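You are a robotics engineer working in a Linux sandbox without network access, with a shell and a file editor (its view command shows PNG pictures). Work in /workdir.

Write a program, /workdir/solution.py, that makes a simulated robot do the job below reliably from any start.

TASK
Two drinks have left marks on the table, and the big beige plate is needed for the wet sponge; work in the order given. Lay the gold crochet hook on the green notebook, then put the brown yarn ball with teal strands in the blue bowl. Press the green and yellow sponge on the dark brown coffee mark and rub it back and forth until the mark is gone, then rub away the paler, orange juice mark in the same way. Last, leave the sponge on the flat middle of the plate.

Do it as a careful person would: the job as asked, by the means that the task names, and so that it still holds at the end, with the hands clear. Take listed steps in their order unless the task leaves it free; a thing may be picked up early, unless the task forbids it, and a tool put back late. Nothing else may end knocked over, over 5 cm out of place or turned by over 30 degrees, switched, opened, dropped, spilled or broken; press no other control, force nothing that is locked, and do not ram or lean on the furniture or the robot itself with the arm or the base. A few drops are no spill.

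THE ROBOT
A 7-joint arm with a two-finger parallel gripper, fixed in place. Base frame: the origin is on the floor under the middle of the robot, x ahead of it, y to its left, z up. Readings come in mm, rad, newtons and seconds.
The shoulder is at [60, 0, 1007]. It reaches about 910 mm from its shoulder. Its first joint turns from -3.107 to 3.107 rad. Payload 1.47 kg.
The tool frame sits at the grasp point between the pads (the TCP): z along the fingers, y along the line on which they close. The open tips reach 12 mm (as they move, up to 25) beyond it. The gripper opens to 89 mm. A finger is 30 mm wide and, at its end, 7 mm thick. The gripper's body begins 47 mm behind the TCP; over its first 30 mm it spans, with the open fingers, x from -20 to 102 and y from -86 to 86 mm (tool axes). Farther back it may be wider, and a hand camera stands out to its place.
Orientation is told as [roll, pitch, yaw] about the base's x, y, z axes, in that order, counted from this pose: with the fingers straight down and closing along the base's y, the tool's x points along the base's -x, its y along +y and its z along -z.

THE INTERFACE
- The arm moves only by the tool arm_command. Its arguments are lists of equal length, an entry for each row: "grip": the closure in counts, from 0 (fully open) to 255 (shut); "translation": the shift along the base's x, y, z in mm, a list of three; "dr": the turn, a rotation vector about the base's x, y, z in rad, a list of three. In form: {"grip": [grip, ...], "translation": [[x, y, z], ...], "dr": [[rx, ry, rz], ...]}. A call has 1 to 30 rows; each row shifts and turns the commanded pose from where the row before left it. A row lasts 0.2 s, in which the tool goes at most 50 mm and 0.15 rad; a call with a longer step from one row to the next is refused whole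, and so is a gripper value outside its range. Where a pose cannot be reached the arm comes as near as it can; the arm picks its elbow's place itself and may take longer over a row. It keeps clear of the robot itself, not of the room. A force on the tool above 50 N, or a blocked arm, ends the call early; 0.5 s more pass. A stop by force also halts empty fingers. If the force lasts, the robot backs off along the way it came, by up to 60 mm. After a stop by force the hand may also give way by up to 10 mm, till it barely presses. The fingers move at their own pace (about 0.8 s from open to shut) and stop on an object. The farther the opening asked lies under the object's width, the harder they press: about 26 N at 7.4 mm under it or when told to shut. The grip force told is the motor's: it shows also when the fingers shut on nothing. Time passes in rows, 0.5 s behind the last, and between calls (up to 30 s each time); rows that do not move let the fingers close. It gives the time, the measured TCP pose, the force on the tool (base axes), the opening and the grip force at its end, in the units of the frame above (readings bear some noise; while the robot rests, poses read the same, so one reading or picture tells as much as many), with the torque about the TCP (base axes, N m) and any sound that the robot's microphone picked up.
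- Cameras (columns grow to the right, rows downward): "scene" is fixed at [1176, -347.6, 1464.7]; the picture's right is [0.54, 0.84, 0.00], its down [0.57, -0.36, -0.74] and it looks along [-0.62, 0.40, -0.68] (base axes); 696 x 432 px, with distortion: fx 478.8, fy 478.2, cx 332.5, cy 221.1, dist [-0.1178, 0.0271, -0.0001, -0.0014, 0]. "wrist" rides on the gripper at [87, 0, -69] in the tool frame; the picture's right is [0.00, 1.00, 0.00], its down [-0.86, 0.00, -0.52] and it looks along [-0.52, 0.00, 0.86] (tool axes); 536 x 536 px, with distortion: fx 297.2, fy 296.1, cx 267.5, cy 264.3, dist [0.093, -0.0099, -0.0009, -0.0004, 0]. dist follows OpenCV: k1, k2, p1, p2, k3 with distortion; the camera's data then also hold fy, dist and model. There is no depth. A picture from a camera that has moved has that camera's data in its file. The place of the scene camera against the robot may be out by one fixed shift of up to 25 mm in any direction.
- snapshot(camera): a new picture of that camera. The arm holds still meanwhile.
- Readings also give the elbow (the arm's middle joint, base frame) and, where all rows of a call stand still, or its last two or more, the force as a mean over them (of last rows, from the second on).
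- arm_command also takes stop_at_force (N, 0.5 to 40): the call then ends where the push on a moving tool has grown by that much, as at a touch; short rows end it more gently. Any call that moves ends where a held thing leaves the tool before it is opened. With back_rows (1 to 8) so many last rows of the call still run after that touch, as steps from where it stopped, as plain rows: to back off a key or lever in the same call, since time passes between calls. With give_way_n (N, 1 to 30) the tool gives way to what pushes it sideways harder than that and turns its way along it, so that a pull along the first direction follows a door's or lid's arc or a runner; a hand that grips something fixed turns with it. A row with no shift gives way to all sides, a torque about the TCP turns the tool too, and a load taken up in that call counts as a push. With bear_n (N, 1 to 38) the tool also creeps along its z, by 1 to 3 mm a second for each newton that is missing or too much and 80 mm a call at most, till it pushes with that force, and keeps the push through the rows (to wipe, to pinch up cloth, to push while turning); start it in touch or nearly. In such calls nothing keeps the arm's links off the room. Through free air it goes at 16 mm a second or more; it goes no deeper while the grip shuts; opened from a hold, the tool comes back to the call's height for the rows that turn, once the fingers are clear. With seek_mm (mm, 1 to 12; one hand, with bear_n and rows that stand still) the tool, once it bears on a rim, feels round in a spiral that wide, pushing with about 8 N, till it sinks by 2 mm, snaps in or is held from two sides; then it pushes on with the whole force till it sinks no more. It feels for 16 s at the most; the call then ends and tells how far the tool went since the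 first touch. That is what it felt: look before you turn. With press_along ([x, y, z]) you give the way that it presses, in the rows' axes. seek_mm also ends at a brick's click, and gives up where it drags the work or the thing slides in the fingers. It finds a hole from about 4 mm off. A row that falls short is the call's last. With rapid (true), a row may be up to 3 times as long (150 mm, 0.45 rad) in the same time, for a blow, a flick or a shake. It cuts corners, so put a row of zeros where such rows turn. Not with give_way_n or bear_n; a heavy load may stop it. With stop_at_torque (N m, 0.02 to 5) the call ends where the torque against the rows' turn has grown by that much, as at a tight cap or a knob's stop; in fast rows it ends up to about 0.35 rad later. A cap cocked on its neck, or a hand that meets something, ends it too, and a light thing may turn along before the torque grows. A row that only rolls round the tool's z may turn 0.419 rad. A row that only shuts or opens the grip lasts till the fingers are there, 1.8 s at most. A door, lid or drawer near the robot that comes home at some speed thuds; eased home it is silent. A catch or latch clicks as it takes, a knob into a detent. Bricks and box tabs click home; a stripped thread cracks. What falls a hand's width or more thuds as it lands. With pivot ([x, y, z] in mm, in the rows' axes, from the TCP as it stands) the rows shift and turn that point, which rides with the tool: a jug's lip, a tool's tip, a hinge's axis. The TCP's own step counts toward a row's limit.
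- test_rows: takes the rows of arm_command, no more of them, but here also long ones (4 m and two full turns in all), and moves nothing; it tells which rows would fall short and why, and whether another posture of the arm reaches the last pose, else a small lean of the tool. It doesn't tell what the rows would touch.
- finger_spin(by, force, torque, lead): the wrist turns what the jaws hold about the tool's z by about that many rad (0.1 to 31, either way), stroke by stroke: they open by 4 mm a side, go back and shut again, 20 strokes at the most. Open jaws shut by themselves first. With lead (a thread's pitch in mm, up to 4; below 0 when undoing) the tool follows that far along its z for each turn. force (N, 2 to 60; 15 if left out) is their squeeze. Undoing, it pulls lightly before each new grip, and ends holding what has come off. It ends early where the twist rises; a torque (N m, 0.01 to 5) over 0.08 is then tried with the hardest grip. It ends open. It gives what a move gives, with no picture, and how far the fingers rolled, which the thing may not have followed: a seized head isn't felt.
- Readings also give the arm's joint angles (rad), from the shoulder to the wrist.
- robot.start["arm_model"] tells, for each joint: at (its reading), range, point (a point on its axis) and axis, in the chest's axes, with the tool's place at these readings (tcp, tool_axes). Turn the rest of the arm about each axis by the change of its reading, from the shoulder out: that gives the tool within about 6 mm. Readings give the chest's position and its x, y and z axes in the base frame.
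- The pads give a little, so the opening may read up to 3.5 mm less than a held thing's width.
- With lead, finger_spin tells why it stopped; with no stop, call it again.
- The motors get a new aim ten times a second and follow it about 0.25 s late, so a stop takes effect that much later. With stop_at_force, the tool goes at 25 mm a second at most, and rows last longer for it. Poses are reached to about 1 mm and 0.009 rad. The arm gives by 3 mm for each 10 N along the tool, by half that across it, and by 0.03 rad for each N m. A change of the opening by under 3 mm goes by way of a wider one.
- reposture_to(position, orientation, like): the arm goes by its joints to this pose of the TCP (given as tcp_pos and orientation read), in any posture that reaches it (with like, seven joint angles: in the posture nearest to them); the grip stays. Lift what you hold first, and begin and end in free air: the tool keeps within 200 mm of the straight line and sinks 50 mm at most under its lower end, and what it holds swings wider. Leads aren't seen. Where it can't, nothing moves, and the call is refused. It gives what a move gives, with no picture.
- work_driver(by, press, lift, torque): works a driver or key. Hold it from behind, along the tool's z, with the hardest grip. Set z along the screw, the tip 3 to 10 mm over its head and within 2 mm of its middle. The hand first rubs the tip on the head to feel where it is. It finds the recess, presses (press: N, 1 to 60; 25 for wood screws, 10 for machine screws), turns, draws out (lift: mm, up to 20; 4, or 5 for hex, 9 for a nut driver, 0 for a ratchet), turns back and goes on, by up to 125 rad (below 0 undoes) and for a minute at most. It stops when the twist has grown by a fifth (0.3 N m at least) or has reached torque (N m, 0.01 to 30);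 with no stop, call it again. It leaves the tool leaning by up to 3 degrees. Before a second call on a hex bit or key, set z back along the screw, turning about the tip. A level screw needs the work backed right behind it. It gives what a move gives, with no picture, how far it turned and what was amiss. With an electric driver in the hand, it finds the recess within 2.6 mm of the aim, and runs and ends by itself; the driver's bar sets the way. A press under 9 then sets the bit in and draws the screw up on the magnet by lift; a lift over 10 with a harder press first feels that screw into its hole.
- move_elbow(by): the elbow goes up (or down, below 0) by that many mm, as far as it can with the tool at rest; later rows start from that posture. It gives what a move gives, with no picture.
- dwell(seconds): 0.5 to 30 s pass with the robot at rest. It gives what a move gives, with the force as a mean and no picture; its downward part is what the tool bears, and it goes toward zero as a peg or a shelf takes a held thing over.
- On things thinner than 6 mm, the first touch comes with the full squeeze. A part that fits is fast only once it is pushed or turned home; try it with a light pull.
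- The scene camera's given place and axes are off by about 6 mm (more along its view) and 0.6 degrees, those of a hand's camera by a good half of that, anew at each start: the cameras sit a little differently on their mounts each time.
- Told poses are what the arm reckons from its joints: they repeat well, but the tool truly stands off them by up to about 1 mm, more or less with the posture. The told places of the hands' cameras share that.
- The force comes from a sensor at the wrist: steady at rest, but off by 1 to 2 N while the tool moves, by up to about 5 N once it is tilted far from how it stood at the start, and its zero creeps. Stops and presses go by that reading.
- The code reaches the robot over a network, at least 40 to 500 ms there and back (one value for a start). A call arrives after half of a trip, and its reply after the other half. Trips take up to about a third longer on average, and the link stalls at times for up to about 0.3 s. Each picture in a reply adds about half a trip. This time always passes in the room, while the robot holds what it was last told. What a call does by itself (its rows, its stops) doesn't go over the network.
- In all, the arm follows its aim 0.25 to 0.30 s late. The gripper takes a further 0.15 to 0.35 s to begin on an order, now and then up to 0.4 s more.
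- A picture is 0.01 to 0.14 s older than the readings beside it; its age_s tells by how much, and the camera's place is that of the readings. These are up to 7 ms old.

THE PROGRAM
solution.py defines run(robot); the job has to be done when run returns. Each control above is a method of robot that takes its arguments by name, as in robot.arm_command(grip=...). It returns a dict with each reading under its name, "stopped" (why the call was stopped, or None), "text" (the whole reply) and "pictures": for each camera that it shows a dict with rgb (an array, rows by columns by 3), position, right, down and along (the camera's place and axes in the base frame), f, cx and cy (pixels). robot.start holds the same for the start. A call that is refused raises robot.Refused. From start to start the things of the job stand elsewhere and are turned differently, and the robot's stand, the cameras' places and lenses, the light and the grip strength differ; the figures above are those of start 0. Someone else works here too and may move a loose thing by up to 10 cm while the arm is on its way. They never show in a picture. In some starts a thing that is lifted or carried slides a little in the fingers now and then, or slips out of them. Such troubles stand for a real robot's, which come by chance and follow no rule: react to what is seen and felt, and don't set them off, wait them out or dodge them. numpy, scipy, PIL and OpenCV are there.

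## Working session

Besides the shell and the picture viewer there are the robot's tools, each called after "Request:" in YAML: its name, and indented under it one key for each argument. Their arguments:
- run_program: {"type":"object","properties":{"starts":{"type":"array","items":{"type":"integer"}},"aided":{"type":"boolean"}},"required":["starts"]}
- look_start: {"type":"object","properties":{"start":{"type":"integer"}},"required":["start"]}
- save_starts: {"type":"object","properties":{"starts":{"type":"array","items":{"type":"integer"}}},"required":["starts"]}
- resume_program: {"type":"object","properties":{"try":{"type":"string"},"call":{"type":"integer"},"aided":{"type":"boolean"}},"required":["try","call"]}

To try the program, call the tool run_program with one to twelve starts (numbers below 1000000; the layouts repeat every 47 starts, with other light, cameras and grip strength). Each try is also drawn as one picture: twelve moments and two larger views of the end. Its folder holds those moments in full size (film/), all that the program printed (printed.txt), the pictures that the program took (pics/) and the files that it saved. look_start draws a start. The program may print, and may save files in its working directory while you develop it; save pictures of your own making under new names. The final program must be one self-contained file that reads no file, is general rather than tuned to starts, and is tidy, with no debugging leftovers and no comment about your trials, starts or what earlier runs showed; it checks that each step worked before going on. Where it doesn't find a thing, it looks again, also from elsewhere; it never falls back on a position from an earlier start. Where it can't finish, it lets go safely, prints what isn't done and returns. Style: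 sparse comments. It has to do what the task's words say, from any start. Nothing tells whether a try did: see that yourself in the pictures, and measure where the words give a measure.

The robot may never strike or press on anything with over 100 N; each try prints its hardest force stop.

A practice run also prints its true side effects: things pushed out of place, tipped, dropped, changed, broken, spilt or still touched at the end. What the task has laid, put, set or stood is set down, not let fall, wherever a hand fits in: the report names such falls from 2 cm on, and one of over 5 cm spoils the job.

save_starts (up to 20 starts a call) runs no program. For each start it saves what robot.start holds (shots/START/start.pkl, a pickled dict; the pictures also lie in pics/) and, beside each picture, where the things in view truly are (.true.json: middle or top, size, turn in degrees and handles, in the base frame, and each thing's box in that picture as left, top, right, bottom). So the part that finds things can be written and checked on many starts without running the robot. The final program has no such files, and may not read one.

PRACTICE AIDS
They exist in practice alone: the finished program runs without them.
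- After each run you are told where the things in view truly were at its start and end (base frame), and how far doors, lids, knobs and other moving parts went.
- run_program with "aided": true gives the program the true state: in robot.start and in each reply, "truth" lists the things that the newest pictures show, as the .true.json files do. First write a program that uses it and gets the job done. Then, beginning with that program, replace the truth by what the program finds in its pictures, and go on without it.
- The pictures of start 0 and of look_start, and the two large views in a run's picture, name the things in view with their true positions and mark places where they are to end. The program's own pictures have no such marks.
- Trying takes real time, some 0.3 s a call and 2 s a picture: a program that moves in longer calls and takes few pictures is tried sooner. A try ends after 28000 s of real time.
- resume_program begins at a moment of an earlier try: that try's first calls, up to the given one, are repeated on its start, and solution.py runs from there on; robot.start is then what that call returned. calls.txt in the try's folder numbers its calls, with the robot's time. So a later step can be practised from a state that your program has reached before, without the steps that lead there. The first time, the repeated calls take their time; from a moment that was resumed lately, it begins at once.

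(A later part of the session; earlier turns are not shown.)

```bash
cd /workdir && cat dev/part2.py
```

```text
class Trouble(Exception):
    """A step has gone wrong and has to be tried afresh."""


def attitude(heading, lean):
    """Tool axes with the hand camera towards `heading` and the fingers leaning by the level vector `lean`."""
    turn = Rotation.from_rotvec(np.cross(lean, UP)) * Rotation.from_rotvec(heading * UP)
    return turn.as_matrix() @ np.diag([1.0, -1.0, -1.0])


def footprint(centre, heading, along, across):
    """Level points at these distances along and across a heading."""
    return centre + corners(along, across, (0,)) @ np.array([unit(heading), unit(heading + np.pi / 2), UP])


def inset(slab, size, point):
    """How far a point lies inside the outline of a slab."""
    arm = point - slab.centre
    return min(size[0] / 2 - abs(arm @ unit(slab.angle)), size[1] / 2 - abs(arm @ unit(slab.angle + np.pi / 2)))


class Pose:
    """A place of the TCP, with the fingers tilted forward along the heading."""

    def __init__(self, tcp, heading, tilt):
        self.tcp, self.heading, self.tilt = np.array(tcp, float), heading, tilt
        self.axes = attitude(heading, tilt * unit(heading))

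    def moved(self, shift):
        return Pose(self.tcp + shift, self.heading, self.tilt)

    def back(self, distance):
        return self.moved(-distance * self.axes[:, 2])


class Arm:
    def __init__(self, robot):
        self.robot, self.state, self.closure, self.load = robot, robot.start, 0, None
        self.shoulder = np.add(robot.start["chest position"], robot.start["arm_model"]["point"][1])

    @property
    def tcp(self):
        return np.array(self.state["tcp_pos"], float)

    @property
    def axes(self):
        return Rotation.from_euler("xyz", self.state["orientation"]).as_matrix() @ np.diag([-1.0, 1.0, -1.0])

    def bearing(self, point):
        return np.arctan2(point[1] - self.shoulder[1], point[0] - self.shoulder[0])

    def stance(self):
        """The present heading, counted on the side that the last joint is turned to, and the lean."""
        fingers = self.axes[:, 2]
        lean = level(fingers, 0) / np.sinc(np.arccos(np.clip(-fingers[2], -1, 1)) / np.pi)
        front = Rotation.from_rotvec(np.cross(UP, lean)).apply(self.axes[:, 0])
        rough = self.bearing(self.tcp) - np.clip(self.state["joint angles"][6], -1, 1)
        return rough + wrap(np.arctan2(front[1], front[0]) - rough), lean

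    def overreach(self, pose):
        """By how much the wrist's middle would be too far from the shoulder."""
        fingers = pose.axes[:, 2]
        flange = pose.tcp - 247 * fingers - self.shoulder
        outward = flange - (flange @ fingers) * fingers
        return np.linalg.norm(flange - 76 * outward / np.linalg.norm(outward)) - 635

    def effort(self, pose):
        """A cost for choosing among poses: a wrist turned aside and a stretched arm count against them."""
        return 6 * wrap(pose.heading - self.bearing(pose.tcp)) ** 2 + 10 * max(0, self.overreach(pose))

    def within_reach(self, pose):
        while self.overreach(pose) > 0:
            pose = pose.moved(-5 * unit(self.bearing(pose.tcp)))
        return pose

    def gripping(self):
        return self.state["grasp_force"] > 3 and self.state["opening"] > 2.5

    def send(self, shifts, turns=None, **options):
        """Runs these rows and returns why they were stopped, if they were."""
        shifts = np.array(shifts, float)
        turns = np.zeros_like(shifts) if turns is None else np.array(turns)
        for first in range(0, len(shifts), 30):
            rows = slice(first, first + 30)
            self.state = self.robot.arm_command(grip=[self.closure] * len(shifts[rows]), dr=turns[rows].tolist(),
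                                                translation=shifts[rows].tolist(), **options)
            if self.load:
                self.load.centre = self.tcp
                if not self.gripping():
                    name, self.load = self.load.name, None
                    raise Trouble(f"the {name} has slipped out of the fingers")
            if self.state["stopped"]:
                return self.state["stopped"]
        return None

    def feel_towards(self, pose, step, force=None):
        """Goes straight towards the pose and tells whether a touch ended the way."""
        bearing = self.bearing(pose.tcp)
        for _ in range(5):
            heading, lean = self.stance()
            way = pose.tcp - self.tcp
            turn, swing = bearing + wrap(pose.heading - bearing) - heading, pose.tilt * unit(pose.heading) - lean
            rows = int(np.ceil(max(1, np.linalg.norm(way) / step, (abs(turn) + np.linalg.norm(swing)) / 0.14)))
            stages = [attitude(heading + turn * k, lean + swing * k) for k in np.linspace(0, 1, rows + 1)]
            turns = [Rotation.from_matrix(b @ a.T).as_rotvec() for a, b in zip(stages, stages[1:])]
            stopped = self.send([way / rows] * rows, turns, **({"stop_at_force": force} if force else {}))
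            if stopped and "left the tool" in stopped:
                self.send(np.zeros((2, 3)))  # a soft load that only settles in the grip also ends a call
            elif stopped or np.linalg.norm(pose.tcp - self.tcp) < 5:
                return bool(stopped)
        raise Trouble("the arm does not get to its goal")

    def move(self, pose, step=35.0, force=None):
        if self.feel_towards(pose, step, force):
            raise Trouble("the hand has met something on its way")

    def shift(self, way, step=12.0):
        """Moves without turning."""
        goal = self.tcp + way
        for _ in range(3):
            rows = int(np.ceil(max(1, np.linalg.norm(goal - self.tcp) / step)))
            stopped = self.send([(goal - self.tcp) / rows] * rows)
            if not stopped:
                return
        raise Trouble("the hand is caught")

    def raise_elbow(self):
        """An elbow that has drifted aside would sooner or later run a joint into its limit."""
        if abs(self.state["joint angles"][2]) > 0.6:
            with suppress(self.robot.Refused):
                self.state = self.robot.move_elbow(by=100)

    def aim_jaws(self, opening):
        """Sets the opening that the following rows ask for."""
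        self.closure = int(round(np.interp(opening, [0, 18.6, 88.9], [255, 200, 0])))

    def jaws(self, opening):
        self.aim_jaws(opening)
        self.send(np.zeros((1, 3)))

    def release(self, opening):
        self.load = None
        self.jaws(opening)


class Eyes:
    """Looks for things and keeps the latest sighting of each."""

    def __init__(self, robot, arm):
        self.robot, self.arm = robot, arm
        self.table, self.seen = DESK_HEIGHT, {}
        self.cast, self.sights = None, []

    def ground(self, point):
        """The height of the surface at this point."""
        plate, bowl, notebook = (self.seen.get(name) for name in SUPPORTS)
        if point is None:
            return self.table
        if plate and apart(point, plate.centre) < PLATE_RADIUS:
            return self.table + np.interp(apart(point, plate.centre), [PLATE_FLAT, PLATE_RADIUS],
                                          [PLATE_FLOOR, PLATE_RIM])
        if bowl and apart(point, bowl.centre) < BOWL_RADIUS:
            return self.table + BOWL_FLOOR
        if notebook and inset(notebook, NOTEBOOK_SIZE, point) > 0:
            return self.table + NOTEBOOK_SIZE[2]
        return self.table

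    def find(self, name, view):
        last = self.seen[name].centre if name in self.seen else None
        if name == "plate":
            return find_dish(view, "beige", self.table + PLATE_RIM, PLATE_RADIUS)
        if name == "bowl":
            return find_dish(view, "blue", self.table + BOWL_RIM, BOWL_RADIUS)
        if name == "notebook":
            return find_slab(view, "green", self.table, NOTEBOOK_SIZE)
        if name == "ball":
            return find_ball(view, self.ground)
        if name == "hook":
            return find_hook(view, self.ground, last)
        if name == "marks":
            marks = find_marks(view, self.table)
            return Thing(centre=np.mean([mark.centre for mark in marks], 0), marks=marks,
                         whole=len(marks) == 2) if marks else None
        sponge = (find_slab(view, "green", self.ground(last), SPONGE_SIZE)
                  or find_slab(view, "yellow", self.ground(last), SPONGE_SIZE))
        if sponge:
            sponge.centre = view.slide(sponge.centre, self.ground(sponge.centre) + SPONGE_SIZE[2])
        return sponge

    def overview(self):
        return View(self.robot.snapshot(camera="scene")["pictures"]["scene"])

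    def picture(self):
        """A view from the hand; each one with empty fingers in it improves the camera's place."""
        picture = self.robot.snapshot(camera="wrist")["pictures"]["wrist"]
        tcp, axes, opening, load = self.arm.tcp, self.arm.axes, self.arm.state["opening"], self.arm.load
        if self.cast is None:
            self.cast = colour_cast(np.asarray(picture["rgb"]))
        if not load:
            self.sights += fingertip_sights(View(picture, self.cast), tcp, axes, opening)
        solids = hand_solids(opening, 3) + (load.solids if load else [])
        return View(picture, self.cast, axes @ mount_error(self.sights), [solid @ axes.T + tcp for solid in solids])


class Job:
    def __init__(self, robot):
        self.robot, self.arm = robot, Arm(robot)
        self.eyes = Eyes(robot, self.arm)
        self.seen = self.eyes.seen
        self.view, self.dirty, self.misses = None, [], []

    # Getting about and looking

    def travel(self, pose):
        """Up, across and down, high enough on long ways to clear what stands on the table."""
        arm = self.arm
        low = apart(arm.tcp, pose.tcp) < 140 or (arm.load and arm.load.name != "hook")
        top = max(pose.tcp[2], self.eyes.table + (135 if low else 190))
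        if arm.tcp[2] < top - 25:
            heading, lean = arm.stance()
            arm.move(arm.within_reach(Pose(level(arm.tcp, top), heading, lean @ unit(heading))), 25)
        arm.move(arm.within_reach(pose.moved((top - pose.tcp[2]) * UP)))
        arm.raise_elbow()
        if np.linalg.norm(arm.tcp - pose.tcp) > 3:
            arm.move(pose, 25)

    def heading_for(self, point):
        """Outward, but turned so that the wrist trails over the plate's side, which is free of tall things."""
        bearing = self.arm.bearing(point)
        aside = wrap(bearing - self.arm.bearing(self.seen["plate"].centre)) if "plate" in self.seen else 0
        return bearing + np.sign(aside) * np.interp(abs(aside), [0.45, 0.75], [0, 0.5])

    def look(self, point, height=295, lead=0.15):
        """A view from this height, with the point `lead` rad above the picture's middle."""
        arm, heading = self.arm, self.heading_for(point)
        # Near the robot the hand stands more upright, to keep the wrist off the shoulder's axis.
        pose = Pose(level(point, self.eyes.table + height), heading,
                    np.interp(apart(point, arm.shoulder), [350, 540], [0.05, LOOK_TILT]))
        pose = pose.moved(-height * np.tan(pose.tilt - LOOK_TILT + lead) * unit(heading) - pose.axes @ HAND_CAMERA)
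        if not arm.load:
            arm.aim_jaws(89)
        self.travel(arm.within_reach(pose))
        self.view = self.eyes.picture()
        return self.view

    def places(self, name):
        """Where to look for a thing: where it was, where the scene camera shows it, then all round."""
        if name in self.seen:
            yield self.seen[name].centre
        thing = self.eyes.find(name, self.eyes.overview())
        if thing:
            yield thing.centre
        known = [thing.centre for thing in self.seen.values()]
        if known:
            middle = np.mean(known, 0)
            yield middle
            yield from (middle + 0.8 * (point - middle) for point in known)

    def locate(self, name):
        dish = name in ("plate", "bowl")
        height = 255 if name == "bowl" or (dish and self.arm.load) else 295
        for place in self.places(name):
            for _ in range(3):
                view = self.look(place, height, 0.3 if dish else 0.15)
                self.note_supports(view)
                thing = self.eyes.find(name, view)
                if thing is None:
                    break
                if thing.whole and apart(thing.centre, place) < 60:
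                    self.seen[name] = thing
                    return thing
                place = thing.centre
        raise Trouble(f"the {name} cannot be found")

    def note_supports(self, view):
        for name in SUPPORTS:
            thing = self.eyes.find(name, view)
            if thing and thing.whole:
                self.seen[name] = thing

    def survey(self):
        """Finds everything roughly, then measures the table's height and the two marks from close by."""
        arm, eyes = self.arm, self.eyes
        scene = eyes.overview()
        for name in SUPPORTS + ("sponge", "marks", "ball"):
            thing = eyes.find(name, scene)
            if thing:
                self.seen[name] = thing
        near = [self.seen[name].centre for name in ("plate", "sponge") if name in self.seen]
        hub = np.mean(near, 0) if near else scene.slide(scene.eye + scene.axes[2], eyes.table)
        # The hand is turned only once it is out in the open.
        clear = level(hub, max(arm.tcp[2], eyes.table + 260)) - 130 * unit(arm.bearing(hub))
        arm.move(Pose(clear, arm.stance()[0] + wrap(arm.bearing(clear) - arm.bearing(arm.tcp)), 0))
        self.look(hub + 100 * unit(arm.bearing(hub)), 380)
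        for _ in range(3):
            plate = self.locate("plate")
            rim = find_dish(self.view, "beige", plate.centre[2], PLATE_RADIUS, free=True)
            if rim and rim.seen > 0.6:
                error = (self.view.eye[2] - rim.centre[2]) * (1 - PLATE_RADIUS / rim.radius)
                eyes.table += error
                if abs(error) < 4:
                    break
        else:
            raise Trouble("the table's height cannot be measured")
        self.seen["hook"] = eyes.find("hook", self.view) or plate
        self.dirty = self.locate("marks").marks
        for mark, name in zip(self.dirty, ("coffee", "juice")):
            mark.name, mark.rounds = name, 0

    # Picking up and setting down

    def close_in(self, name, pose, opening):
        """Brings the open fingers along their length to the pose, checking that the thing stays where it was."""
        if self.arm.overreach(pose) > 8:
            raise Trouble(f"the {name} is out of reach")
        self.arm.aim_jaws(opening)
        for distance, go in ((115, self.travel), (65, self.arm.move)):
            go(pose.back(distance))
            thing = self.eyes.find(name, self.eyes.picture())
            if thing is None:
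                raise Trouble(f"the {name} is no longer there")
            change = level(thing.centre - self.seen[name].centre, 0)
            turn = wrap(2 * (getattr(thing, "angle", 0) - getattr(self.seen[name], "angle", 0))) / 2
            if np.linalg.norm(change) > (8 if thing.whole else 35) or (thing.whole and abs(turn) > 0.12):
                self.seen[name] = thing
                raise Trouble(f"the {name} has moved")
            if thing.whole:
                self.seen[name], pose = thing, pose.moved(change)
        self.arm.move(pose, 5, 5)
        return pose

    def grip(self, name, pose, squeeze, widest, **load):
        """Shuts the fingers to `squeeze` and keeps what is needed to carry the thing and to put it back."""
        arm, opening = self.arm, self.arm.state["opening"]
        arm.jaws(squeeze)
        arm.send(np.zeros((2, 3)))
        if not arm.gripping() or arm.state["opening"] > widest:
            arm.jaws(opening)
            raise Trouble(f"the fingers have not got hold of the {name}")
        arm.load = self.seen[name] = Thing(name=name, centre=arm.tcp, origin=pose, opening=opening, **load)

    def pose_over(self, point, support, heading, tilt=None):
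        """The pose in which the load's middle rests at this point on a surface of this height."""
        load = self.arm.load
        return Pose(level(point, support + load.drop) - load.ahead * unit(heading), heading, tilt or load.origin.tilt)

    def set_down(self, pose, force):
        """Lowers the load until it is felt to rest."""
        arm = self.arm
        self.travel(arm.within_reach(pose.moved(60 * UP)))
        touched = (arm.feel_towards(pose.moved(9 * UP), 5, 4) or arm.feel_towards(pose.moved(-11 * UP), 1, force))
        if not touched or arm.tcp[2] > pose.tcp[2] + 22:
            raise Trouble(f"the {arm.load.name} does not come to rest where it should")

    def back_out(self):
        self.arm.shift(-45 * self.arm.axes[:, 2] + 10 * UP)

    def put_back(self):
        """Sets the load down where it was picked up."""
        load = self.arm.load
        self.travel(self.arm.within_reach(load.origin.moved(70 * UP)))
        if not self.arm.feel_towards(load.origin.moved(15 * UP), 5, 4):
            self.arm.feel_towards(load.origin.moved(-10 * UP), 1, 3)
        self.arm.release(load.opening)
        self.back_out()

    # The hook

    def hook_grasp(self, hook):
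        """By an end, with the lower corners of the tilted fingers: that keeps clear of the ball and adds reach."""
        ball, options = self.eyes.find("ball", self.view), []
        boxes = [(solid.min(0), solid.max(0)) for solid in hand_solids(HOOK_OPENING)]
        for flip, skew, ahead in product((0, np.pi), np.arange(-0.9, 1, 0.3), (64, 52, 38, 20, 0)):
            spot, heading = hook.centre - ahead * unit(hook.angle + flip), hook.angle + flip + skew
            heights = [self.eyes.ground(point) for point in footprint(spot, heading, (-8, 20), (-18, 18))]
            pose = Pose(level(spot, max(heights) + HOOK_DROP), heading, LOOK_TILT)
            fingers = footprint(spot, heading, range(-30, 21, 5), (-22, -14, 14, 22))
            cost = (self.arm.effort(pose) + 25 * abs(skew) + 0.15 * (64 - ahead) + 10 * self.misses.count(ahead)
                    + 2 * max(0, np.ptp(heights) - 8) + 60 * clutter(self.view, fingers, "beige", "green"))
            if ball:
                local = (ball.centre - pose.tcp) @ pose.axes
                gap = min(np.linalg.norm(local - np.clip(local, *box)) for box in boxes) - BALL_RADIUS
                cost += 2 * max(0, 6 - gap)
            options.append((cost, pose, ahead))
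        return min(options, key=lambda option: option[0])[1:]

    def pick_hook(self, pose, ahead):
        arm = self.arm
        self.misses.append(ahead)
        pose = self.close_in("hook", pose.moved(7 * UP), HOOK_OPENING).moved(-7 * UP)
        if not arm.feel_towards(pose.moved(-20 * UP), 1, 3):
            raise Trouble("nothing is felt under the hook")
        self.grip("hook", pose, 0, 11, ahead=ahead, drop=HOOK_DROP, solids=[])
        self.misses.clear()
        arm.shift(-30 * arm.axes[:, 2], 10)

    def hook_rest(self, notebook):
        """The pose within reach that leaves the hook's ends farthest inside the notebook's edges."""
        bearing, options = self.arm.bearing(notebook.centre), []
        for turn, short in product(np.arange(-0.8, 0.81, 0.1), range(0, 61, 4)):
            middle, half = notebook.centre - short * unit(bearing), HOOK_LENGTH / 2 * unit(bearing + turn)
            pose = self.pose_over(middle, notebook.centre[2], bearing + turn)
            margin = min(inset(notebook, NOTEBOOK_SIZE, middle + k * half) for k in (-1, 1))
            options.append((self.arm.effort(pose) + 0.1 * short - min(margin, 25), pose))
        return min(options, key=lambda option: option[0])[1]

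    def hook_is_laid(self):
        notebook = self.locate("notebook")
        hook = self.eyes.find("hook", self.view)
        if hook:
            self.seen["hook"] = hook
        return bool(hook and hook.whole and inset(notebook, NOTEBOOK_SIZE, hook.centre) > 20
                    and min(inset(notebook, NOTEBOOK_SIZE, end) for end in hook.ends) > -15)

    def lay_hook(self):
        arm = self.arm
        if not arm.load:
            pose, ahead = self.hook_grasp(self.locate("hook"))
            if arm.overreach(pose) > 8 and self.hook_is_laid():
                return
            self.pick_hook(pose, ahead)
        self.set_down(self.hook_rest(self.locate("notebook")), 3)
        arm.shift(0.7 * UP)
        arm.release(HOOK_OPENING)
        self.back_out()
        if not self.hook_is_laid():
            raise Trouble("the hook does not lie on the notebook")

    # The ball

    def pick_ball(self):
        arm, ball, options = self.arm, self.locate("ball"), []
        for turn, tilt in product(np.arange(-1.6, 1.7, 0.2), (0.3, 0.55)):
            pose = Pose(ball.centre, self.heading_for(ball.centre) + turn, tilt).back(8)
            fingers = footprint(ball.centre, pose.heading, range(-25, 21, 5), (-64, -57, -50, 50, 57, 64))
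            options.append((arm.effort(pose) + 10 * tilt + 100 * clutter(self.view, fingers, "beige", "green"), pose))
        pose = self.close_in("ball", min(options, key=lambda option: option[0])[1], 89)
        squeezed = np.array([[46 * np.cos(turn), y, 14 + 46 * np.sin(turn)]
                             for turn in np.linspace(0, 2 * np.pi, 16) for y in (-24, 24)])
        self.grip("ball", pose, 35, 65, ahead=5, drop=54, solids=[squeezed])
        arm.shift(20 * UP, 6)

    def ball_is_in_bowl(self):
        bowl = self.locate("bowl")
        ball = self.eyes.find("ball", self.view)
        if ball:
            self.seen["ball"] = ball
        return bool(ball and apart(ball.centre, bowl.centre) < 22)

    def put_ball(self):
        arm = self.arm
        if not arm.load:
            self.pick_ball()
        bowl = self.locate("bowl")
        self.set_down(self.pose_over(bowl.centre, self.eyes.table + BOWL_FLOOR, self.heading_for(bowl.centre), 0.4), 2)
        # Opened fully this deep, the fingers would wedge in the bowl.
        arm.release(68)
        arm.aim_jaws(82)
        arm.send([4 * UP] * 3 + [0 * UP] * 2)
        self.back_out()
        if not self.ball_is_in_bowl():
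            raise Trouble("the ball is not in the bowl")

    # The sponge

    def pick_sponge(self):
        arm, sponge, options = self.arm, self.locate("sponge"), []
        for flip, ahead, tilt in product((0, np.pi), (3, -10, 16), (0.25, 0.45)):
            heading = sponge.angle + flip
            pose = Pose(sponge.centre + UP - ahead * unit(heading), heading, tilt)
            fingers = footprint(pose.tcp - 15 * UP, heading, range(-20, 21, 5), (-60, -53, -46, 46, 53, 60))
            options.append((arm.effort(pose) + 30 * tilt + 0.5 * abs(ahead - 3)
                            + 100 * clutter(self.view, fingers, "beige", "stain", "yellow"), pose, ahead))
        _, pose, ahead = min(options, key=lambda option: option[0])
        pose = self.close_in("sponge", pose, 89)
        top = footprint(ahead * unit(pose.heading), pose.heading, (-53, 53), (-38, 38))
        solid = np.r_[top + 4 * UP, top - 42 * UP] @ pose.axes
        self.grip("sponge", pose, 24, 50, ahead=ahead, drop=44, solids=[solid])
        arm.shift(30 * UP, 10)

    def plan_rubbing(self, mark, view):
        """Chooses the heading whose strokes sweep the least besides bare table and the mark itself."""
        options = []
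        for heading in self.arm.bearing(mark.centre) + np.arange(-1.0, 1.01, 0.1):
            across = abs((mark.points - mark.centre) @ unit(heading + np.pi / 2)).max()
            lane = np.clip(across - 13, 8, 24)
            swept = footprint(mark.centre, heading, range(-76, 77, 4), np.linspace(-lane - 40, lane + 40, 30))
            swept = swept[np.linalg.norm(swept - mark.centre, axis=1) > 45]
            cost = 1000 * clutter(view, swept, "green", "yellow") + self.arm.effort(Pose(mark.centre, heading, 0.25))
            options.append((cost, heading, lane))
        _, mark.heading, mark.lane = min(options)

    def rub_away(self, mark):
        arm, aim = self.arm, mark.centre
        lanes = mark.lane * np.array([0, 0, 0, 1, 1, 1, 1, 0, 0, -1, -1, -1, -1, 0])
        turning = [20 * (-1) ** k * unit(mark.heading) + lane * unit(mark.heading + np.pi / 2)
                   for k, lane in enumerate(lanes)]
        strokes = np.repeat(np.diff([0 * UP] + turning + [0 * UP], axis=0) / 2, 2, axis=0)
        while True:
            # The last of the film is too faint for the camera, hence a least number of rounds.
            if mark.rounds >= 4:
                pose = self.pose_over(mark.centre, self.eyes.table, mark.heading)
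                self.travel(pose.moved(95 * UP - 85 * unit(mark.heading)))
                left = residue(self.eyes.picture(), mark)
                if len(left) < 10:
                    return
                if mark.rounds >= 12:
                    print(f"The table may still be tinted where the {mark.name} mark was.")
                    return
                aim = mark.centre + np.clip(left.mean(0) - mark.centre, -12, 12)
            self.set_down(self.pose_over(aim, self.eyes.table, mark.heading), 2)
            if arm.send(strokes, bear_n=RUB_FORCE):
                raise Trouble("the rubbing was cut short")
            mark.rounds += 1
            arm.shift(25 * UP)

    def wipe_marks(self):
        if not self.arm.load:
            view = self.look(self.seen["marks"].centre, 320)
            for mark in self.dirty:
                self.plan_rubbing(mark, view)
            self.pick_sponge()
        while self.dirty:
            self.rub_away(self.dirty[0])
            self.dirty.pop(0)

    def sponge_is_on_plate(self):
        plate = self.locate("plate")
        sponge = self.eyes.find("sponge", self.view)
        if sponge:
            self.seen["sponge"] = sponge
        return bool(sponge and sponge.whole and apart(sponge.centre, plate.centre) < 14)

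    def leave_sponge(self):
        arm = self.arm
        if not arm.load:
            self.pick_sponge()
        plate = self.locate("plate")
        self.set_down(self.pose_over(plate.centre, self.eyes.table + PLATE_FLOOR, arm.bearing(plate.centre)), 2)
        arm.release(89)
        self.back_out()
        if not self.sponge_is_on_plate():
            raise Trouble("the sponge is not in the middle of the plate")

    # The whole job

    def review(self):
        for holds, redo in ((self.ball_is_in_bowl, self.put_ball), (self.hook_is_laid, self.lay_hook),
                            (self.sponge_is_on_plate, self.leave_sponge)):
            if not holds():
                self.persist(redo)

    def persist(self, step):
        """Tries a step until it works; a load that twice got nowhere is set down and gripped anew."""
        arm = self.arm
        for attempt in range(ATTEMPTS):
            try:
                return step()
            except (Trouble, self.robot.Refused) as trouble:
                print(f"Trying again: {trouble}.")
                last = trouble
            with suppress(Trouble, self.robot.Refused):
                if arm.tcp[2] < self.eyes.table + 120:
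                    self.back_out()
                if arm.load and (attempt % 2 or attempt == ATTEMPTS - 1):
                    self.put_back()
        raise Trouble(last)


def run(robot):
    job = Job(robot)
    steps = [("find the things", job.survey), ("lay the hook on the notebook", job.lay_hook),
             ("put the ball in the bowl", job.put_ball), ("rub the marks away", job.wipe_marks),
             ("leave the sponge on the plate", job.leave_sponge), ("check the result", job.review)]
    for index, (_, step) in enumerate(steps):
        try:
            job.persist(step)
        except Trouble as trouble:
            print(f"Stopped, as {trouble}. Not done: {', '.join(text for text, _ in steps[index:])}.")
            return
    print("Done.")
```

```bash
cd /workdir && cat dev/part1.py
```

```text
"""Clears the plate, rubs two drink marks off the table and leaves the sponge on the plate.

Lengths are in mm and angles in rad, in the robot's base frame.
"""
from contextlib import suppress
from itertools import product
from types import SimpleNamespace as Thing

import cv2
import numpy as np
from scipy import ndimage
from scipy.spatial.transform import Rotation

UP = np.array([0.0, 0.0, 1.0])
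DESK_HEIGHT = 740.0  # a first guess only: the table is measured before anything is touched
WORK_RADIUS = 1000.0

PLATE_RADIUS, PLATE_FLAT, PLATE_FLOOR, PLATE_RIM = 130.0, 70.0, 9.0, 26.0
BOWL_RADIUS, BOWL_FLOOR, BOWL_RIM = 57.0, 7.0, 50.0
BALL_RADIUS = 39.0
HOOK_LENGTH, HOOK_RADIUS = 153.0, 3.0
NOTEBOOK_SIZE = (210.0, 148.0, 13.0)
SPONGE_SIZE = (96.0, 66.0, 32.0)
SUPPORTS = ("plate", "bowl", "notebook")

HAND_CAMERA = np.array([87.0, 0.0, -69.0])  # in the tool frame
LOOK_TILT = 0.54  # the hand camera then looks straight down
HOOK_OPENING = 22.0
HOOK_DROP = 29.0  # from the TCP down to the fingers' lowest corner at that tilt
RUB_FORCE = 8.0
ATTEMPTS = 14

# Ranges of hue, saturation and value, with the table top as white.
TINTS = {
    "beige": ((22, 40), (0.14, 0.60), (0.45, 9)),
    "blue": ((186, 210), (0.12, 0.48), (0.15, 9)),
    "green": ((100, 142), (0.20, 0.75), (0.18, 0.85)),
    "yellow": ((43, 68), (0.35, 0.90), (0.30, 9)),
    "gold": ((27, 50), (0.52, 1.00), (0.25, 9)),
    "brown": ((3, 24), (0.14, 0.62), (0.08, 0.95)),
    "teal": ((60, 178), (0.05, 0.30), (0.15, 0.95)),
    "stain": ((18, 48), (0.25, 1.00), (0.25, 9)),
    "white": ((0, 360), (0.00, 0.11), (0.55, 9)),
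    "pale": ((0, 360), (0.00, 0.20), (0.45, 9)),
}
BACKINGS = ("pale", "beige", "green", "blue")


def wrap(angle):
    return (angle + np.pi) % (2 * np.pi) - np.pi


def unit(angle):
    return np.array([np.cos(angle), np.sin(angle), 0.0])


def level(point, z):
    return np.array([point[0], point[1], z], float)


def apart(a, b):
    return float(np.hypot(a[0] - b[0], a[1] - b[1]))


def ring(inner, outer):
    n = int(np.ceil(outer))
    r = np.hypot(*np.mgrid[-n:n + 1, -n:n + 1])
    return ((r >= inner) & (r <= outer)).astype(np.uint8)


def colour_cast(rgb):
    """The colour of the table top, which is the brightest large surface in view."""
    pixels = cv2.blur(rgb, (5, 5)).reshape(-1, 3).astype(np.float32) + 1
    pixels = pixels[pixels.max(1) <= max(250, np.median(pixels.max(1)))]
    bright = pixels[pixels.min(1) >= np.percentile(pixels.min(1), 85)]
    return np.median(bright / bright[:, 1:2], axis=0)


class View:
    """A picture with its camera's geometry and its colours balanced."""

    def __init__(self, picture, cast=None, shift=0.0, hidden=()):
        self.eye = np.array(picture["position"], float) + shift
        self.axes = np.array([picture[k] for k in ("right", "down", "along")], float)
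        self.focal = np.array([picture["f"], picture.get("fy", picture["f"])], float)
        self.middle = np.array([picture["cx"], picture["cy"]], float)
        self.dist = np.array(picture.get("dist", [0] * 5), float)
        raw = np.asarray(picture["rgb"])
        self.cast = colour_cast(raw) if cast is None else cast
        self.glare = (raw.max(2) >= 253).astype(np.float32)
        rgb = cv2.GaussianBlur(raw.astype(np.float32), (0, 0), 0.8) / self.cast
        self.rgb = (rgb / max(np.percentile(rgb.min(2), 92), 1.0)).astype(np.float32)
        self.hsv = cv2.cvtColor(self.rgb, cv2.COLOR_RGB2HSV)
        self.clear = np.ones(raw.shape[:2], np.float32)
        for solid in hidden:
            pixels = self.project(solid, wide=True)
            cv2.fillConvexPoly(self.clear, cv2.convexHull(pixels.astype(np.int32)), 0)

    def tint(self, *names):
        masks = [cv2.inRange(self.hsv, *zip(*TINTS[name])) > 0 for name in names]
        return np.any(masks, axis=0) * self.clear

    def project(self, points, wide=False):
        local = (np.asarray(points, float) - self.eye) @ self.axes.T
        depth = np.maximum(local[..., 2], 1.0)
        x, y = local[..., 0] / depth, local[..., 1] / depth
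        k1, k2, p1, p2, k3 = self.dist
        r2 = np.minimum(x * x + y * y, 2.0)
        gain = 1 + k1 * r2 + k2 * r2 ** 2 + k3 * r2 ** 3
        bent = np.stack([x * gain + 2 * p1 * x * y + p2 * (r2 + 2 * x * x),
                         y * gain + p1 * (r2 + 2 * y * y) + 2 * p2 * x * y], -1)
        pixels = bent * self.focal + self.middle
        if not wide:
            pixels[r2 >= 2.0] = -10
        return pixels.astype(np.float32)

    def sample(self, image, points):
        """The image's values where these points (a 2-D array of them) show; 0 outside."""
        return cv2.remap(image, self.project(points), None, cv2.INTER_LINEAR)

    def slide(self, point, z):
        """The point at height z on the line of sight through the given point."""
        return self.eye + (point - self.eye) * (z - self.eye[2]) / (point[2] - self.eye[2])

    def plan(self, z, finest=0.0):
        """A level grid of points at height z over all that is in view and near the robot."""
        x, y = np.mgrid[-WORK_RADIUS:WORK_RADIUS:20, -WORK_RADIUS:WORK_RADIUS:20]
        coarse = np.dstack([x, y, np.full(x.shape, z)])
        seen = coarse[(self.sample(self.clear, coarse) > 0) & (np.hypot(x, y) < WORK_RADIUS)]
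        seen = seen if len(seen) else coarse[:1, 0]
        step = max(np.median(np.linalg.norm(seen - self.eye, axis=1)) / self.focal[0] / 1.3, finest)
        low, high = seen.min(0) - 40, seen.max(0) + 40
        x, y = np.meshgrid(np.arange(low[0], high[0], step), np.arange(low[1], high[1], step))
        return np.dstack([x, y, np.full(x.shape, z)]), step


def share(mask, clear, kernel):
    """Round each cell: the share of the visible cells that are in the mask, and the share visible."""
    kernel = kernel.astype(np.float32) / kernel.sum()
    seen = cv2.filter2D(clear, -1, kernel, borderType=cv2.BORDER_CONSTANT)
    return cv2.filter2D(mask, -1, kernel, borderType=cv2.BORDER_CONSTANT) / np.maximum(seen, 0.05), seen


def fit_outline(view, mask, centre, radius, normal=UP, free=False):
    """Fits a circle to the mask's outer edge. Returns centre, radius and the share of it that was seen."""
    u = np.cross(normal, [0.0, 1.0, 0.0])
    u /= np.linalg.norm(u)
    turn = np.linspace(0, 2 * np.pi, 120, endpoint=False)
    flat = np.stack([np.cos(turn), np.sin(turn)], 1)
    basis = np.array([u, np.cross(normal, u)])
    seen = 0.0
    for reach in (0.3 * radius, 12.0, 9.0):
        r = radius + np.arange(-reach - 4, reach + 4, 0.25)
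        points = centre + (flat @ basis)[:, None] * r[:, None]
        total = np.cumsum(view.sample(mask, points), axis=1)
        inside = (total[:, 16:-16] - total[:, :-32]) / 16
        outside = (total[:, -1:] - total[:, 16:-16]) / np.arange(len(r) - 17, 15, -1)
        step = inside - np.maximum(outside, (total[:, 32:] - total[:, 16:-16]) / 16)
        good = (step.max(1) > 0.5) & (view.sample(view.clear, points).min(1) > 0.9)
        if good.sum() < 15:
            continue
        edge = r[16:-16][step.argmax(1)]
        spots = flat[good] * edge[good, None]
        offset = np.zeros(2)
        for scale in (10, 6, 4, 3, 2, 2, 2, 2):
            arms = spots - offset
            length = np.linalg.norm(arms, axis=1)
            miss = length - radius
            weight = 1 / (1 + (miss / scale) ** 2)
            slopes = np.c_[arms / length[:, None], np.full(len(arms), float(free))]
            change = np.linalg.lstsq(slopes * weight[:, None], miss * weight, rcond=0.02)[0]
            offset, radius = offset + change[:2], radius + change[2]
        centre, seen = centre + offset @ basis, float((abs(miss) < 4).sum() / len(turn))
    return centre, radius, seen


def find_dish(view, tint, z, radius, free=False):
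    grid, step = view.plan(z, radius / 30)
    tinted = view.tint(tint)
    mask, clear = view.sample(tinted, grid), view.sample(view.clear, grid)
    inner, seen_inner = share(mask, clear, ring(0.70 * radius / step, 0.95 * radius / step))
    outer, seen_outer = share(mask, clear, ring(1.10 * radius / step, 1.35 * radius / step))
    score = (inner - outer) * np.minimum(1, 0.6 + seen_inner) * (np.minimum(seen_inner, seen_outer) > 0.2)
    best = np.unravel_index(score.argmax(), score.shape)
    if score[best] < 0.45:
        return None
    centre, size, seen = fit_outline(view, tinted, grid[best], radius, free=free)
    if seen < 0.2 or abs(size / radius - 1) > 0.25:
        return None
    return Thing(centre=centre, radius=size, seen=seen, whole=seen > 0.35)


def find_ball(view, ground):
    """`ground` gives the height of what lies under a point."""
    grid, step = view.plan(ground(None) + BALL_RADIUS + 5, 2.0)
    clear, yarn = view.sample(view.clear, grid), view.tint("brown", "teal")
    core = ring(0, 0.85 * BALL_RADIUS / step)
    filled, seen = share(view.sample(yarn, grid), clear, core)
    teal = share(view.sample(view.tint("teal"), grid), clear, core)[0]
    halo = ring(1.3 * BALL_RADIUS / step, 1.7 * BALL_RADIUS / step)
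    around = share(view.sample(yarn, grid), clear, halo)[0]
    bare = share(view.sample(view.tint(*BACKINGS), grid), clear, halo)[0]
    value = view.sample(view.hsv[..., 2] * yarn, grid)
    bright = share(value, clear, core)[0] / np.maximum(filled, 0.01)
    score = (filled - around) * ((teal > 0.03) & (teal < 0.6 * filled) & (seen > 0.6) & (bright > 0.3) & (bare > 0.55))
    best = np.unravel_index(score.argmax(), score.shape)
    if score[best] < 0.45:
        return None
    centre = grid[best]
    sight = (view.eye - centre) / np.linalg.norm(view.eye - centre)
    gap = ring(0, max(1.5, 4 * view.focal[0] / np.linalg.norm(view.eye - centre)))
    solid = cv2.morphologyEx(yarn, cv2.MORPH_CLOSE, gap)
    centre, size, seen = fit_outline(view, solid, centre, BALL_RADIUS, sight, free=True)
    if not 0.75 < size / BALL_RADIUS < 1.3:
        return None
    return Thing(centre=view.slide(centre, ground(centre) + BALL_RADIUS), radius=size, seen=seen, whole=seen > 0.5)


def find_slab(view, tint, table, size):
    """The top face of a flat box of this colour and size."""
    grid, step = view.plan(table + size[2], 0.6)
    mask = (view.sample(view.tint(tint), grid) > 0.5).astype(np.uint8)
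    mask = cv2.morphologyEx(mask, cv2.MORPH_OPEN, ring(0, 3 / step))
    mask = cv2.morphologyEx(mask, cv2.MORPH_CLOSE, ring(0, 12 / step))
    unseen = cv2.dilate((view.sample(view.clear, grid) < 0.5).astype(np.uint8), ring(0, 3 / step))
    found = []
    for outline in cv2.findContours(mask, cv2.RETR_EXTERNAL, cv2.CHAIN_APPROX_NONE)[0]:
        (x, y), sides, angle = cv2.minAreaRect(outline)
        length, width = (max(sides) + 1) * step, (min(sides) + 1) * step
        area = cv2.contourArea(outline) * step ** 2 / (size[0] * size[1])
        cut = unseen[outline[:, 0, 1], outline[:, 0, 0]].mean()
        miss = max(abs(length / size[0] - 1), abs(width / size[1] - 1))
        if area > 0.35 and length < 1.35 * size[0] and width < 1.35 * size[1]:
            found.append(Thing(centre=grid[0, 0] + [x * step, y * step, 0], sides=(length, width),
                               angle=np.radians(angle) + (np.pi / 2 if sides[1] > sides[0] else 0),
                               miss=miss + cut, whole=miss < 0.1 and cut < 0.2))
    return min(found, key=lambda slab: slab.miss, default=None)


def find_hook(view, ground, near=None):
    """A thin straight gold line, no longer than the hook, which the ball may hide in part."""
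    grid, step = view.plan(ground(near) + HOOK_RADIUS, 0.5)
    gold = (view.sample(view.tint("gold"), grid) > 0.4).astype(np.uint8)
    gold[cv2.dilate(cv2.morphologyEx(gold, cv2.MORPH_OPEN, ring(0, 8 / step)), ring(0, 4 / step)) > 0] = 0
    backing = view.sample(view.tint(*BACKINGS), grid)
    bare = share(backing, view.sample(view.clear, grid), ring(8 / step, 30 / step))[0]
    hue, saturation, _ = view.sample(view.hsv, grid).transpose(2, 0, 1)
    labels = cv2.connectedComponents(gold)[1]
    masks = (labels == label + 1 for label in np.flatnonzero(np.bincount(labels.ravel())[1:] * step ** 2 > 25))
    pieces = [grid[mask] for mask in masks if 32 < np.median(hue[mask]) < 45
              and np.percentile(saturation[mask], 80) > 0.64 and np.percentile(bare[mask], 80) > 0.7]
    best = None
    for points in pieces:
        for other in [points] + sorted((p for p in pieces if p is not points), key=len, reverse=True):
            both = points if other is points else np.r_[points, other]
            middle = both.mean(0)
            axis = np.linalg.svd(both - middle, full_matrices=False)[2][0]
            run, across = (both - middle) @ axis, (both - middle) @ np.cross(UP, axis)
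            if np.ptp(run) > 1.25 * HOOK_LENGTH or np.percentile(abs(across), 95) > 5:
                continue
            points, covered = both, 3.0 * len(np.unique(np.round(run / 3)))
            if covered > (best.covered if best else 45) and len(both) * step ** 2 / covered > 3:
                ends = [middle + run.min() * axis, middle + run.max() * axis]
                ends = [view.slide(end, ground(end) + HOOK_RADIUS) for end in ends]
                best = Thing(centre=np.mean(ends, 0), ends=ends, covered=covered, angle=np.arctan2(axis[1], axis[0]),
                             length=np.ptp(run), whole=apart(*ends) > HOOK_LENGTH - 10)
    return best


def find_marks(view, table):
    """Brownish patches with bare table all round them, the darkest first."""
    grid, step = view.plan(table, 0.8)
    stain = cv2.morphologyEx((view.sample(view.tint("stain"), grid) > 0.5).astype(np.uint8),
                             cv2.MORPH_CLOSE, ring(0, 5 / step))
    white, value = view.sample(view.tint("white"), grid), view.sample(view.rgb.mean(2), grid)
    labels, count = ndimage.label(ndimage.binary_fill_holes(stain))
    marks = []
    for label in range(1, count + 1):
        patch = (labels == label).astype(np.uint8)
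        if not 300 < patch.sum() * step ** 2 < 9000:
            continue
        border = cv2.dilate(patch, ring(0, 12 / step)) > cv2.dilate(patch, ring(0, 5 / step))
        thick = cv2.erode(patch, ring(0, 7 / step)) > 0
        if thick.any() and white[border].mean() > 0.85:
            points = grid[patch > 0]
            marks.append(Thing(centre=points.mean(0), points=points, value=float(np.median(value[thick]))))
    return sorted(marks, key=lambda mark: mark.value)


def residue(view, mark):
    """The square millimetres on and round a mark that are still warmer in colour than the bare table."""
    x, y = np.mgrid[-75:75, -75:75]
    grid = mark.centre + np.dstack([x, y, 0 * x])
    region = np.zeros(x.shape, np.uint8)
    region[tuple(np.clip(mark.points - grid[0, 0], 0, 149)[:, :2].astype(int).T)] = 1
    region = cv2.dilate(region, ring(0, 15)) > 0
    usable = view.tint("pale", "stain") * (1 - view.glare)
    usable = cv2.erode((view.sample(usable, grid) > 0.5).astype(np.uint8), ring(0, 2)) > 0
    red, green, blue = cv2.GaussianBlur(view.sample(view.rgb, grid), (0, 0), 1.2).transpose(2, 0, 1)
    warmth = (red - blue) / (green + 0.05)
    bare = warmth[usable & ~region]
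    return grid[usable & region & (warmth > max(np.median(bare) if len(bare) else 0, 0) + 0.03)]


def clutter(view, points, *harmless):
    """The share of these points that show something other than bare table or the named tints."""
    visible = view.sample(view.clear, points[None]).sum()
    return (visible - view.sample(view.tint("pale", *harmless), points[None]).sum()) / len(points)


def corners(x, y, z):
    return np.array(list(product(x, y, z)), float)


def tip_reach(opening):
    """How far the fingertips lie beyond the TCP: their linkage swings them forward as they close."""
    return np.sqrt(55.0 ** 2 - (opening / 2 - 9.0) ** 2) - 30.0


def hand_solids(opening, margin=0.0):
    """The gripper as convex point sets in the tool frame."""
    tip, half = tip_reach(opening) + margin, opening / 2
    solids = [corners((-38 - margin, 38 + margin), (-60, 60), (-55, -47 + margin))]
    for side in (1, -1):
        x = (-15 - margin, 15 + margin)
        inner = side * (half - margin)
        solids.append(corners(x, (inner, side * (half + 7 + margin)), (tip - 20, tip)))
        solids.append(corners(x, (inner, side * (half + 13 + margin)), (tip - 50, tip - 18)))
        solids.append(np.r_[corners(x, (inner, side * (half + 22 + margin)), (tip - 42,)),
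                            corners(x, (0, side * (half + 55 + margin)), (-50,))])
    return solids


def fingertip_sights(view, tcp, axes, opening):
    """For each fingertip that stands out: the line of sight to its outer corner, and where that corner
    truly is from the camera's told place (tool axes)."""
    corner = np.array([15.0, opening / 2 + 7.0, tip_reach(opening) - 1.0])
    y, z = np.meshgrid(np.arange(-15, 15, 0.25), np.arange(-20, 20, 0.25))
    patch = (abs(y) <= 6) & (abs(z) <= 6)
    finger, beside = patch & (y <= 0) & (z <= 0), patch & ((y > 0) | (z > 0))
    kernel = (finger / finger.sum() - beside / beside.sum())[patch].reshape(49, 49)
    for mirror in ([1, 1, 1], [1, -1, 1]):
        points = ((corner + np.dstack([0 * y, y, z])) * mirror) @ axes.T + tcp
        score = cv2.filter2D(np.clip((0.42 - view.sample(view.hsv[..., 2], points)) / 0.1, 0, 1), -1, kernel)
        if score.max() > 0.9:
            sight = (points.reshape(-1, 3)[score.argmax()] - view.eye) @ axes
            yield sight / np.linalg.norm(sight), corner * mirror - (view.eye - tcp) @ axes


def mount_error(sights):
    """The shift of the hand camera (tool axes) that brings these lines of sight through their corners."""
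    shift = np.zeros(3)
    for scale in (6, 4, 2, 2, 2):
        normal, total = 0.01 * np.eye(3), np.zeros(3)
        for sight, corner in sights:
            across = np.eye(3) - np.outer(sight, sight)
            weight = 1 / (1 + np.sum((across @ (corner - shift)) ** 2) / scale ** 2)
            normal, total = normal + weight * across, total + weight * across @ corner
        shift = np.linalg.solve(normal, total)
    return shift
```

```bash
cd /workdir && grep -n "!!" runs/016_start7/trace.txt | cut -c1-150; awk '$1=="t" && $2>130 && $2<215 || /!!/' runs/016_start7/trace.txt | cut -c1-150 | tail -48
```

```text
34:!! Trying again: the hook has slipped out of the fingers.
58:!! DROP hook [604.4, 354.0, 856.5]
60:!! Trying again: the hook has slipped out of the fingers.
88:!! DROP hook [382.5, 674.0, 904.1]
90:!! Trying again: the hook has slipped out of the fingers.
116:!! Trying again: the hook has slipped out of the fingers.
171:!! DROP ball [579.2, 441.8, 872.4]
173:!! Trying again: the ball has slipped out of the fingers.
194:!! DROP ball [163.1, 525.6, 886.9]
196:!! Trying again: the ball has slipped out of the fingers.
252:!! DROP sponge [269.6, 471.2, 827.0]
254:!! Trying again: the sponge has slipped out of the fingers.
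278:!! DROP sponge [378.7, 342.1, 785.4]
316:!! Trying again: the sponge has slipped out of the fingers.
392:!! Done.
 t 132.0 2  [385.8, 675.9, 875.0] [0.002, 0.536, -2.023] F [-0.1, -0.2, -0.5] o 5.6 22.9 
 t 133.2 2  [385.3, 677.1, 841.8] [0.004, 0.541, -2.012] F [0.0, 0.2, -0.2] o 5.6 22.5 
 t 136.2 11 {'stop_at_force': 4} [386.1, 676.0, 796.6] [0.004, 0.541, -2.021] F [0.3, 0.2, -0.3] o 0.0 18.2 stopped in row 11: the held thing left the
!! Trying again: the hook has slipped out of the fingers.
 t 138.0 5  [375.7, 654.6, 844.8] [0.004, 0.541, -2.021] F [0.0, 0.0, -0.4] o 0.0 17.9 
 t 140.5 4  [376.0, 655.1, 931.3] [0.002, 0.539, -2.021] F [0.2, 0.2, -0.1] o 88.7 0.0 
 t 141.9 2  [350.0, 599.8, 930.7] [0.002, 0.541, -2.021] F [0.1, 0.2, -0.1] o 88.7 0.0 
 t 143.8 2  [377.9, 659.6, 931.4] [-0.004, 0.541, -2.023] F [-0.1, 0.5, -0.4] o 88.7 0.0 
 t 146.4 2  [362.4, 623.0, 887.5] [0.004, 0.54, -2.011] F [0.1, 0.1, -0.2] o 22.8 0.0 
 t 148.2 2  [372.0, 646.1, 845.7] [-0.007, 0.545, -2.005] F [0.2, 0.1, 0.6] o 22.8 0.1 
 t 152.4 14 {'stop_at_force': 5} [385.6, 676.4, 788.7] [0.003, 0.538, -2.009] F [0.0, 0.1, -0.2] o 22.8 0.0 
 t 155.0 27 {'stop_at_force': 3} [385.8, 676.5, 782.5] [0.004, 0.538, -2.011] F [0.1, -0.1, 0.5] o 22.8 0.1 stopped in row 10: the force on the tool c
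 t 156.4 1  [385.8, 676.5, 782.4] [0.004, 0.538, -2.011] F [0.1, 0.1, -0.2] o 5.6 23.1 
 t 157.6 2  [385.8, 676.5, 782.4] [0.004, 0.538, -2.011] F [0.1, 0.1, 0.0] o 5.6 22.8 
 t 159.0 3  [378.9, 662.4, 808.0] [0.004, 0.535, -2.011] F [-0.1, 0.3, 0.0] o 5.6 23.2 
 t 160.8 5  [378.6, 662.5, 930.7] [0.004, 0.535, -2.011] F [0.1, 0.0, -0.7] o 5.6 22.6 
 t 162.0 1  [378.2, 658.5, 931.4] [-0.007, 0.54, -2.025] F [0.1, -0.2, -0.3] o 5.6 23.7 
 t 163.9 2  [385.5, 676.9, 875.1] [-0.002, 0.543, -2.021] F [0.2, 0.0, -0.7] o 5.6 22.4 
 t 165.1 2  [385.5, 676.5, 842.3] [-0.002, 0.543, -2.021] F [0.1, -0.1, -0.2] o 5.6 22.7 
 t 168.1 11 {'stop_at_force': 4} [385.0, 676.7, 790.3] [0.007, 0.54, -2.016] F [0.0, -0.2, -0.4] o 5.6 23.5 
 t 171.3 20 {'stop_at_force': 3} [385.8, 676.8, 782.3] [0.003, 0.533, -2.018] F [0.1, 0.2, 0.4] o 5.6 22.8 stopped in row 13: the force on the tool ch
 t 172.4 1  [384.9, 676.0, 783.2] [0.004, 0.531, -2.018] F [0.1, -0.3, -0.5] o 5.6 23.3 
 t 173.8 1  [385.6, 676.5, 782.9] [-0.005, 0.534, -2.023] F [0.1, 0.0, -0.4] o 22.8 0.1 
 t 175.7 5  [375.2, 655.5, 831.9] [-0.007, 0.534, -2.023] F [0.0, 0.2, -0.4] o 22.8 0.0 
 t 177.4 4  [375.7, 655.4, 931.2] [0.004, 0.537, -2.018] F [0.3, 0.1, -0.6] o 88.4 0.1 
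 t 178.4 1  [377.1, 658.8, 930.8] [0.004, 0.536, -2.018] F [0.1, 0.1, -0.2] o 88.4 0.0 
 t 181.8 9  [516.3, 394.0, 931.1] [-0.005, 0.543, -2.428] F [-0.1, 0.0, -0.4] o 88.4 0.1 
 t 183.6 2  [554.9, 421.0, 905.8] [0.0, 0.299, -2.435] F [0.2, -0.3, 0.2] o 88.4 0.1 
 t 185.4 2  [564.3, 430.5, 856.7] [0.004, 0.296, -2.435] F [0.2, -0.1, -0.6] o 88.4 0.0 
 t 189.3 13 {'stop_at_force': 5} [579.8, 442.0, 796.0] [0.002, 0.304, -2.435] F [0.0, -0.1, -0.3] o 88.4 0.1 
 t 191.9 1  [579.8, 441.6, 798.5] [0.002, 0.304, -2.436] F [-1.3, -1.3, 4.2] o 52.0 17.7 
 t 193.1 2  [579.6, 441.8, 799.5] [0.004, 0.305, -2.438] F [-2.1, -1.8, 6.1] o 44.4 21.3 
 t 194.7 4  [579.4, 441.8, 815.7] [0.003, 0.304, -2.438] F [-0.3, -0.1, -1.1] o 43.5 19.9 
!! DROP ball [579.2, 441.8, 872.4]
 t 201.6 4  [579.2, 441.8, 872.3] [-0.005, 0.298, -2.44] F [0.0, 0.0, -0.3] o 36.0 0.0 
!! Trying again: the ball has slipped out of the fingers.
 t 203.5 3  [579.2, 441.6, 931.9] [0.002, 0.306, -2.438] F [0.0, 0.1, -0.2] o 88.7 0.0 
 t 205.1 3  [514.6, 387.5, 930.6] [0.002, 0.539, -2.438] F [0.2, 0.1, -0.2] o 88.7 0.0 
 t 207.4 3  [602.8, 397.1, 904.5] [-0.003, 0.297, -2.506] F [0.0, -0.1, -0.4] o 88.7 0.1 
 t 209.2 2  [613.3, 406.5, 858.8] [0.005, 0.3, -2.511] F [0.0, 0.2, -0.3] o 88.7 0.2 
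 t 213.3 14 {'stop_at_force': 5} [628.5, 417.0, 795.8] [-0.003, 0.299, -2.513] F [-0.1, 0.1, -0.3] o 88.7 0.0 
!! DROP ball [163.1, 525.6, 886.9]
!! Trying again: the ball has slipped out of the fingers.
!! DROP sponge [269.6, 471.2, 827.0]
!! Trying again: the sponge has slipped out of the fingers.
!! DROP sponge [378.7, 342.1, 785.4]
!! Trying again: the sponge has slipped out of the fingers.
!! Done.
```

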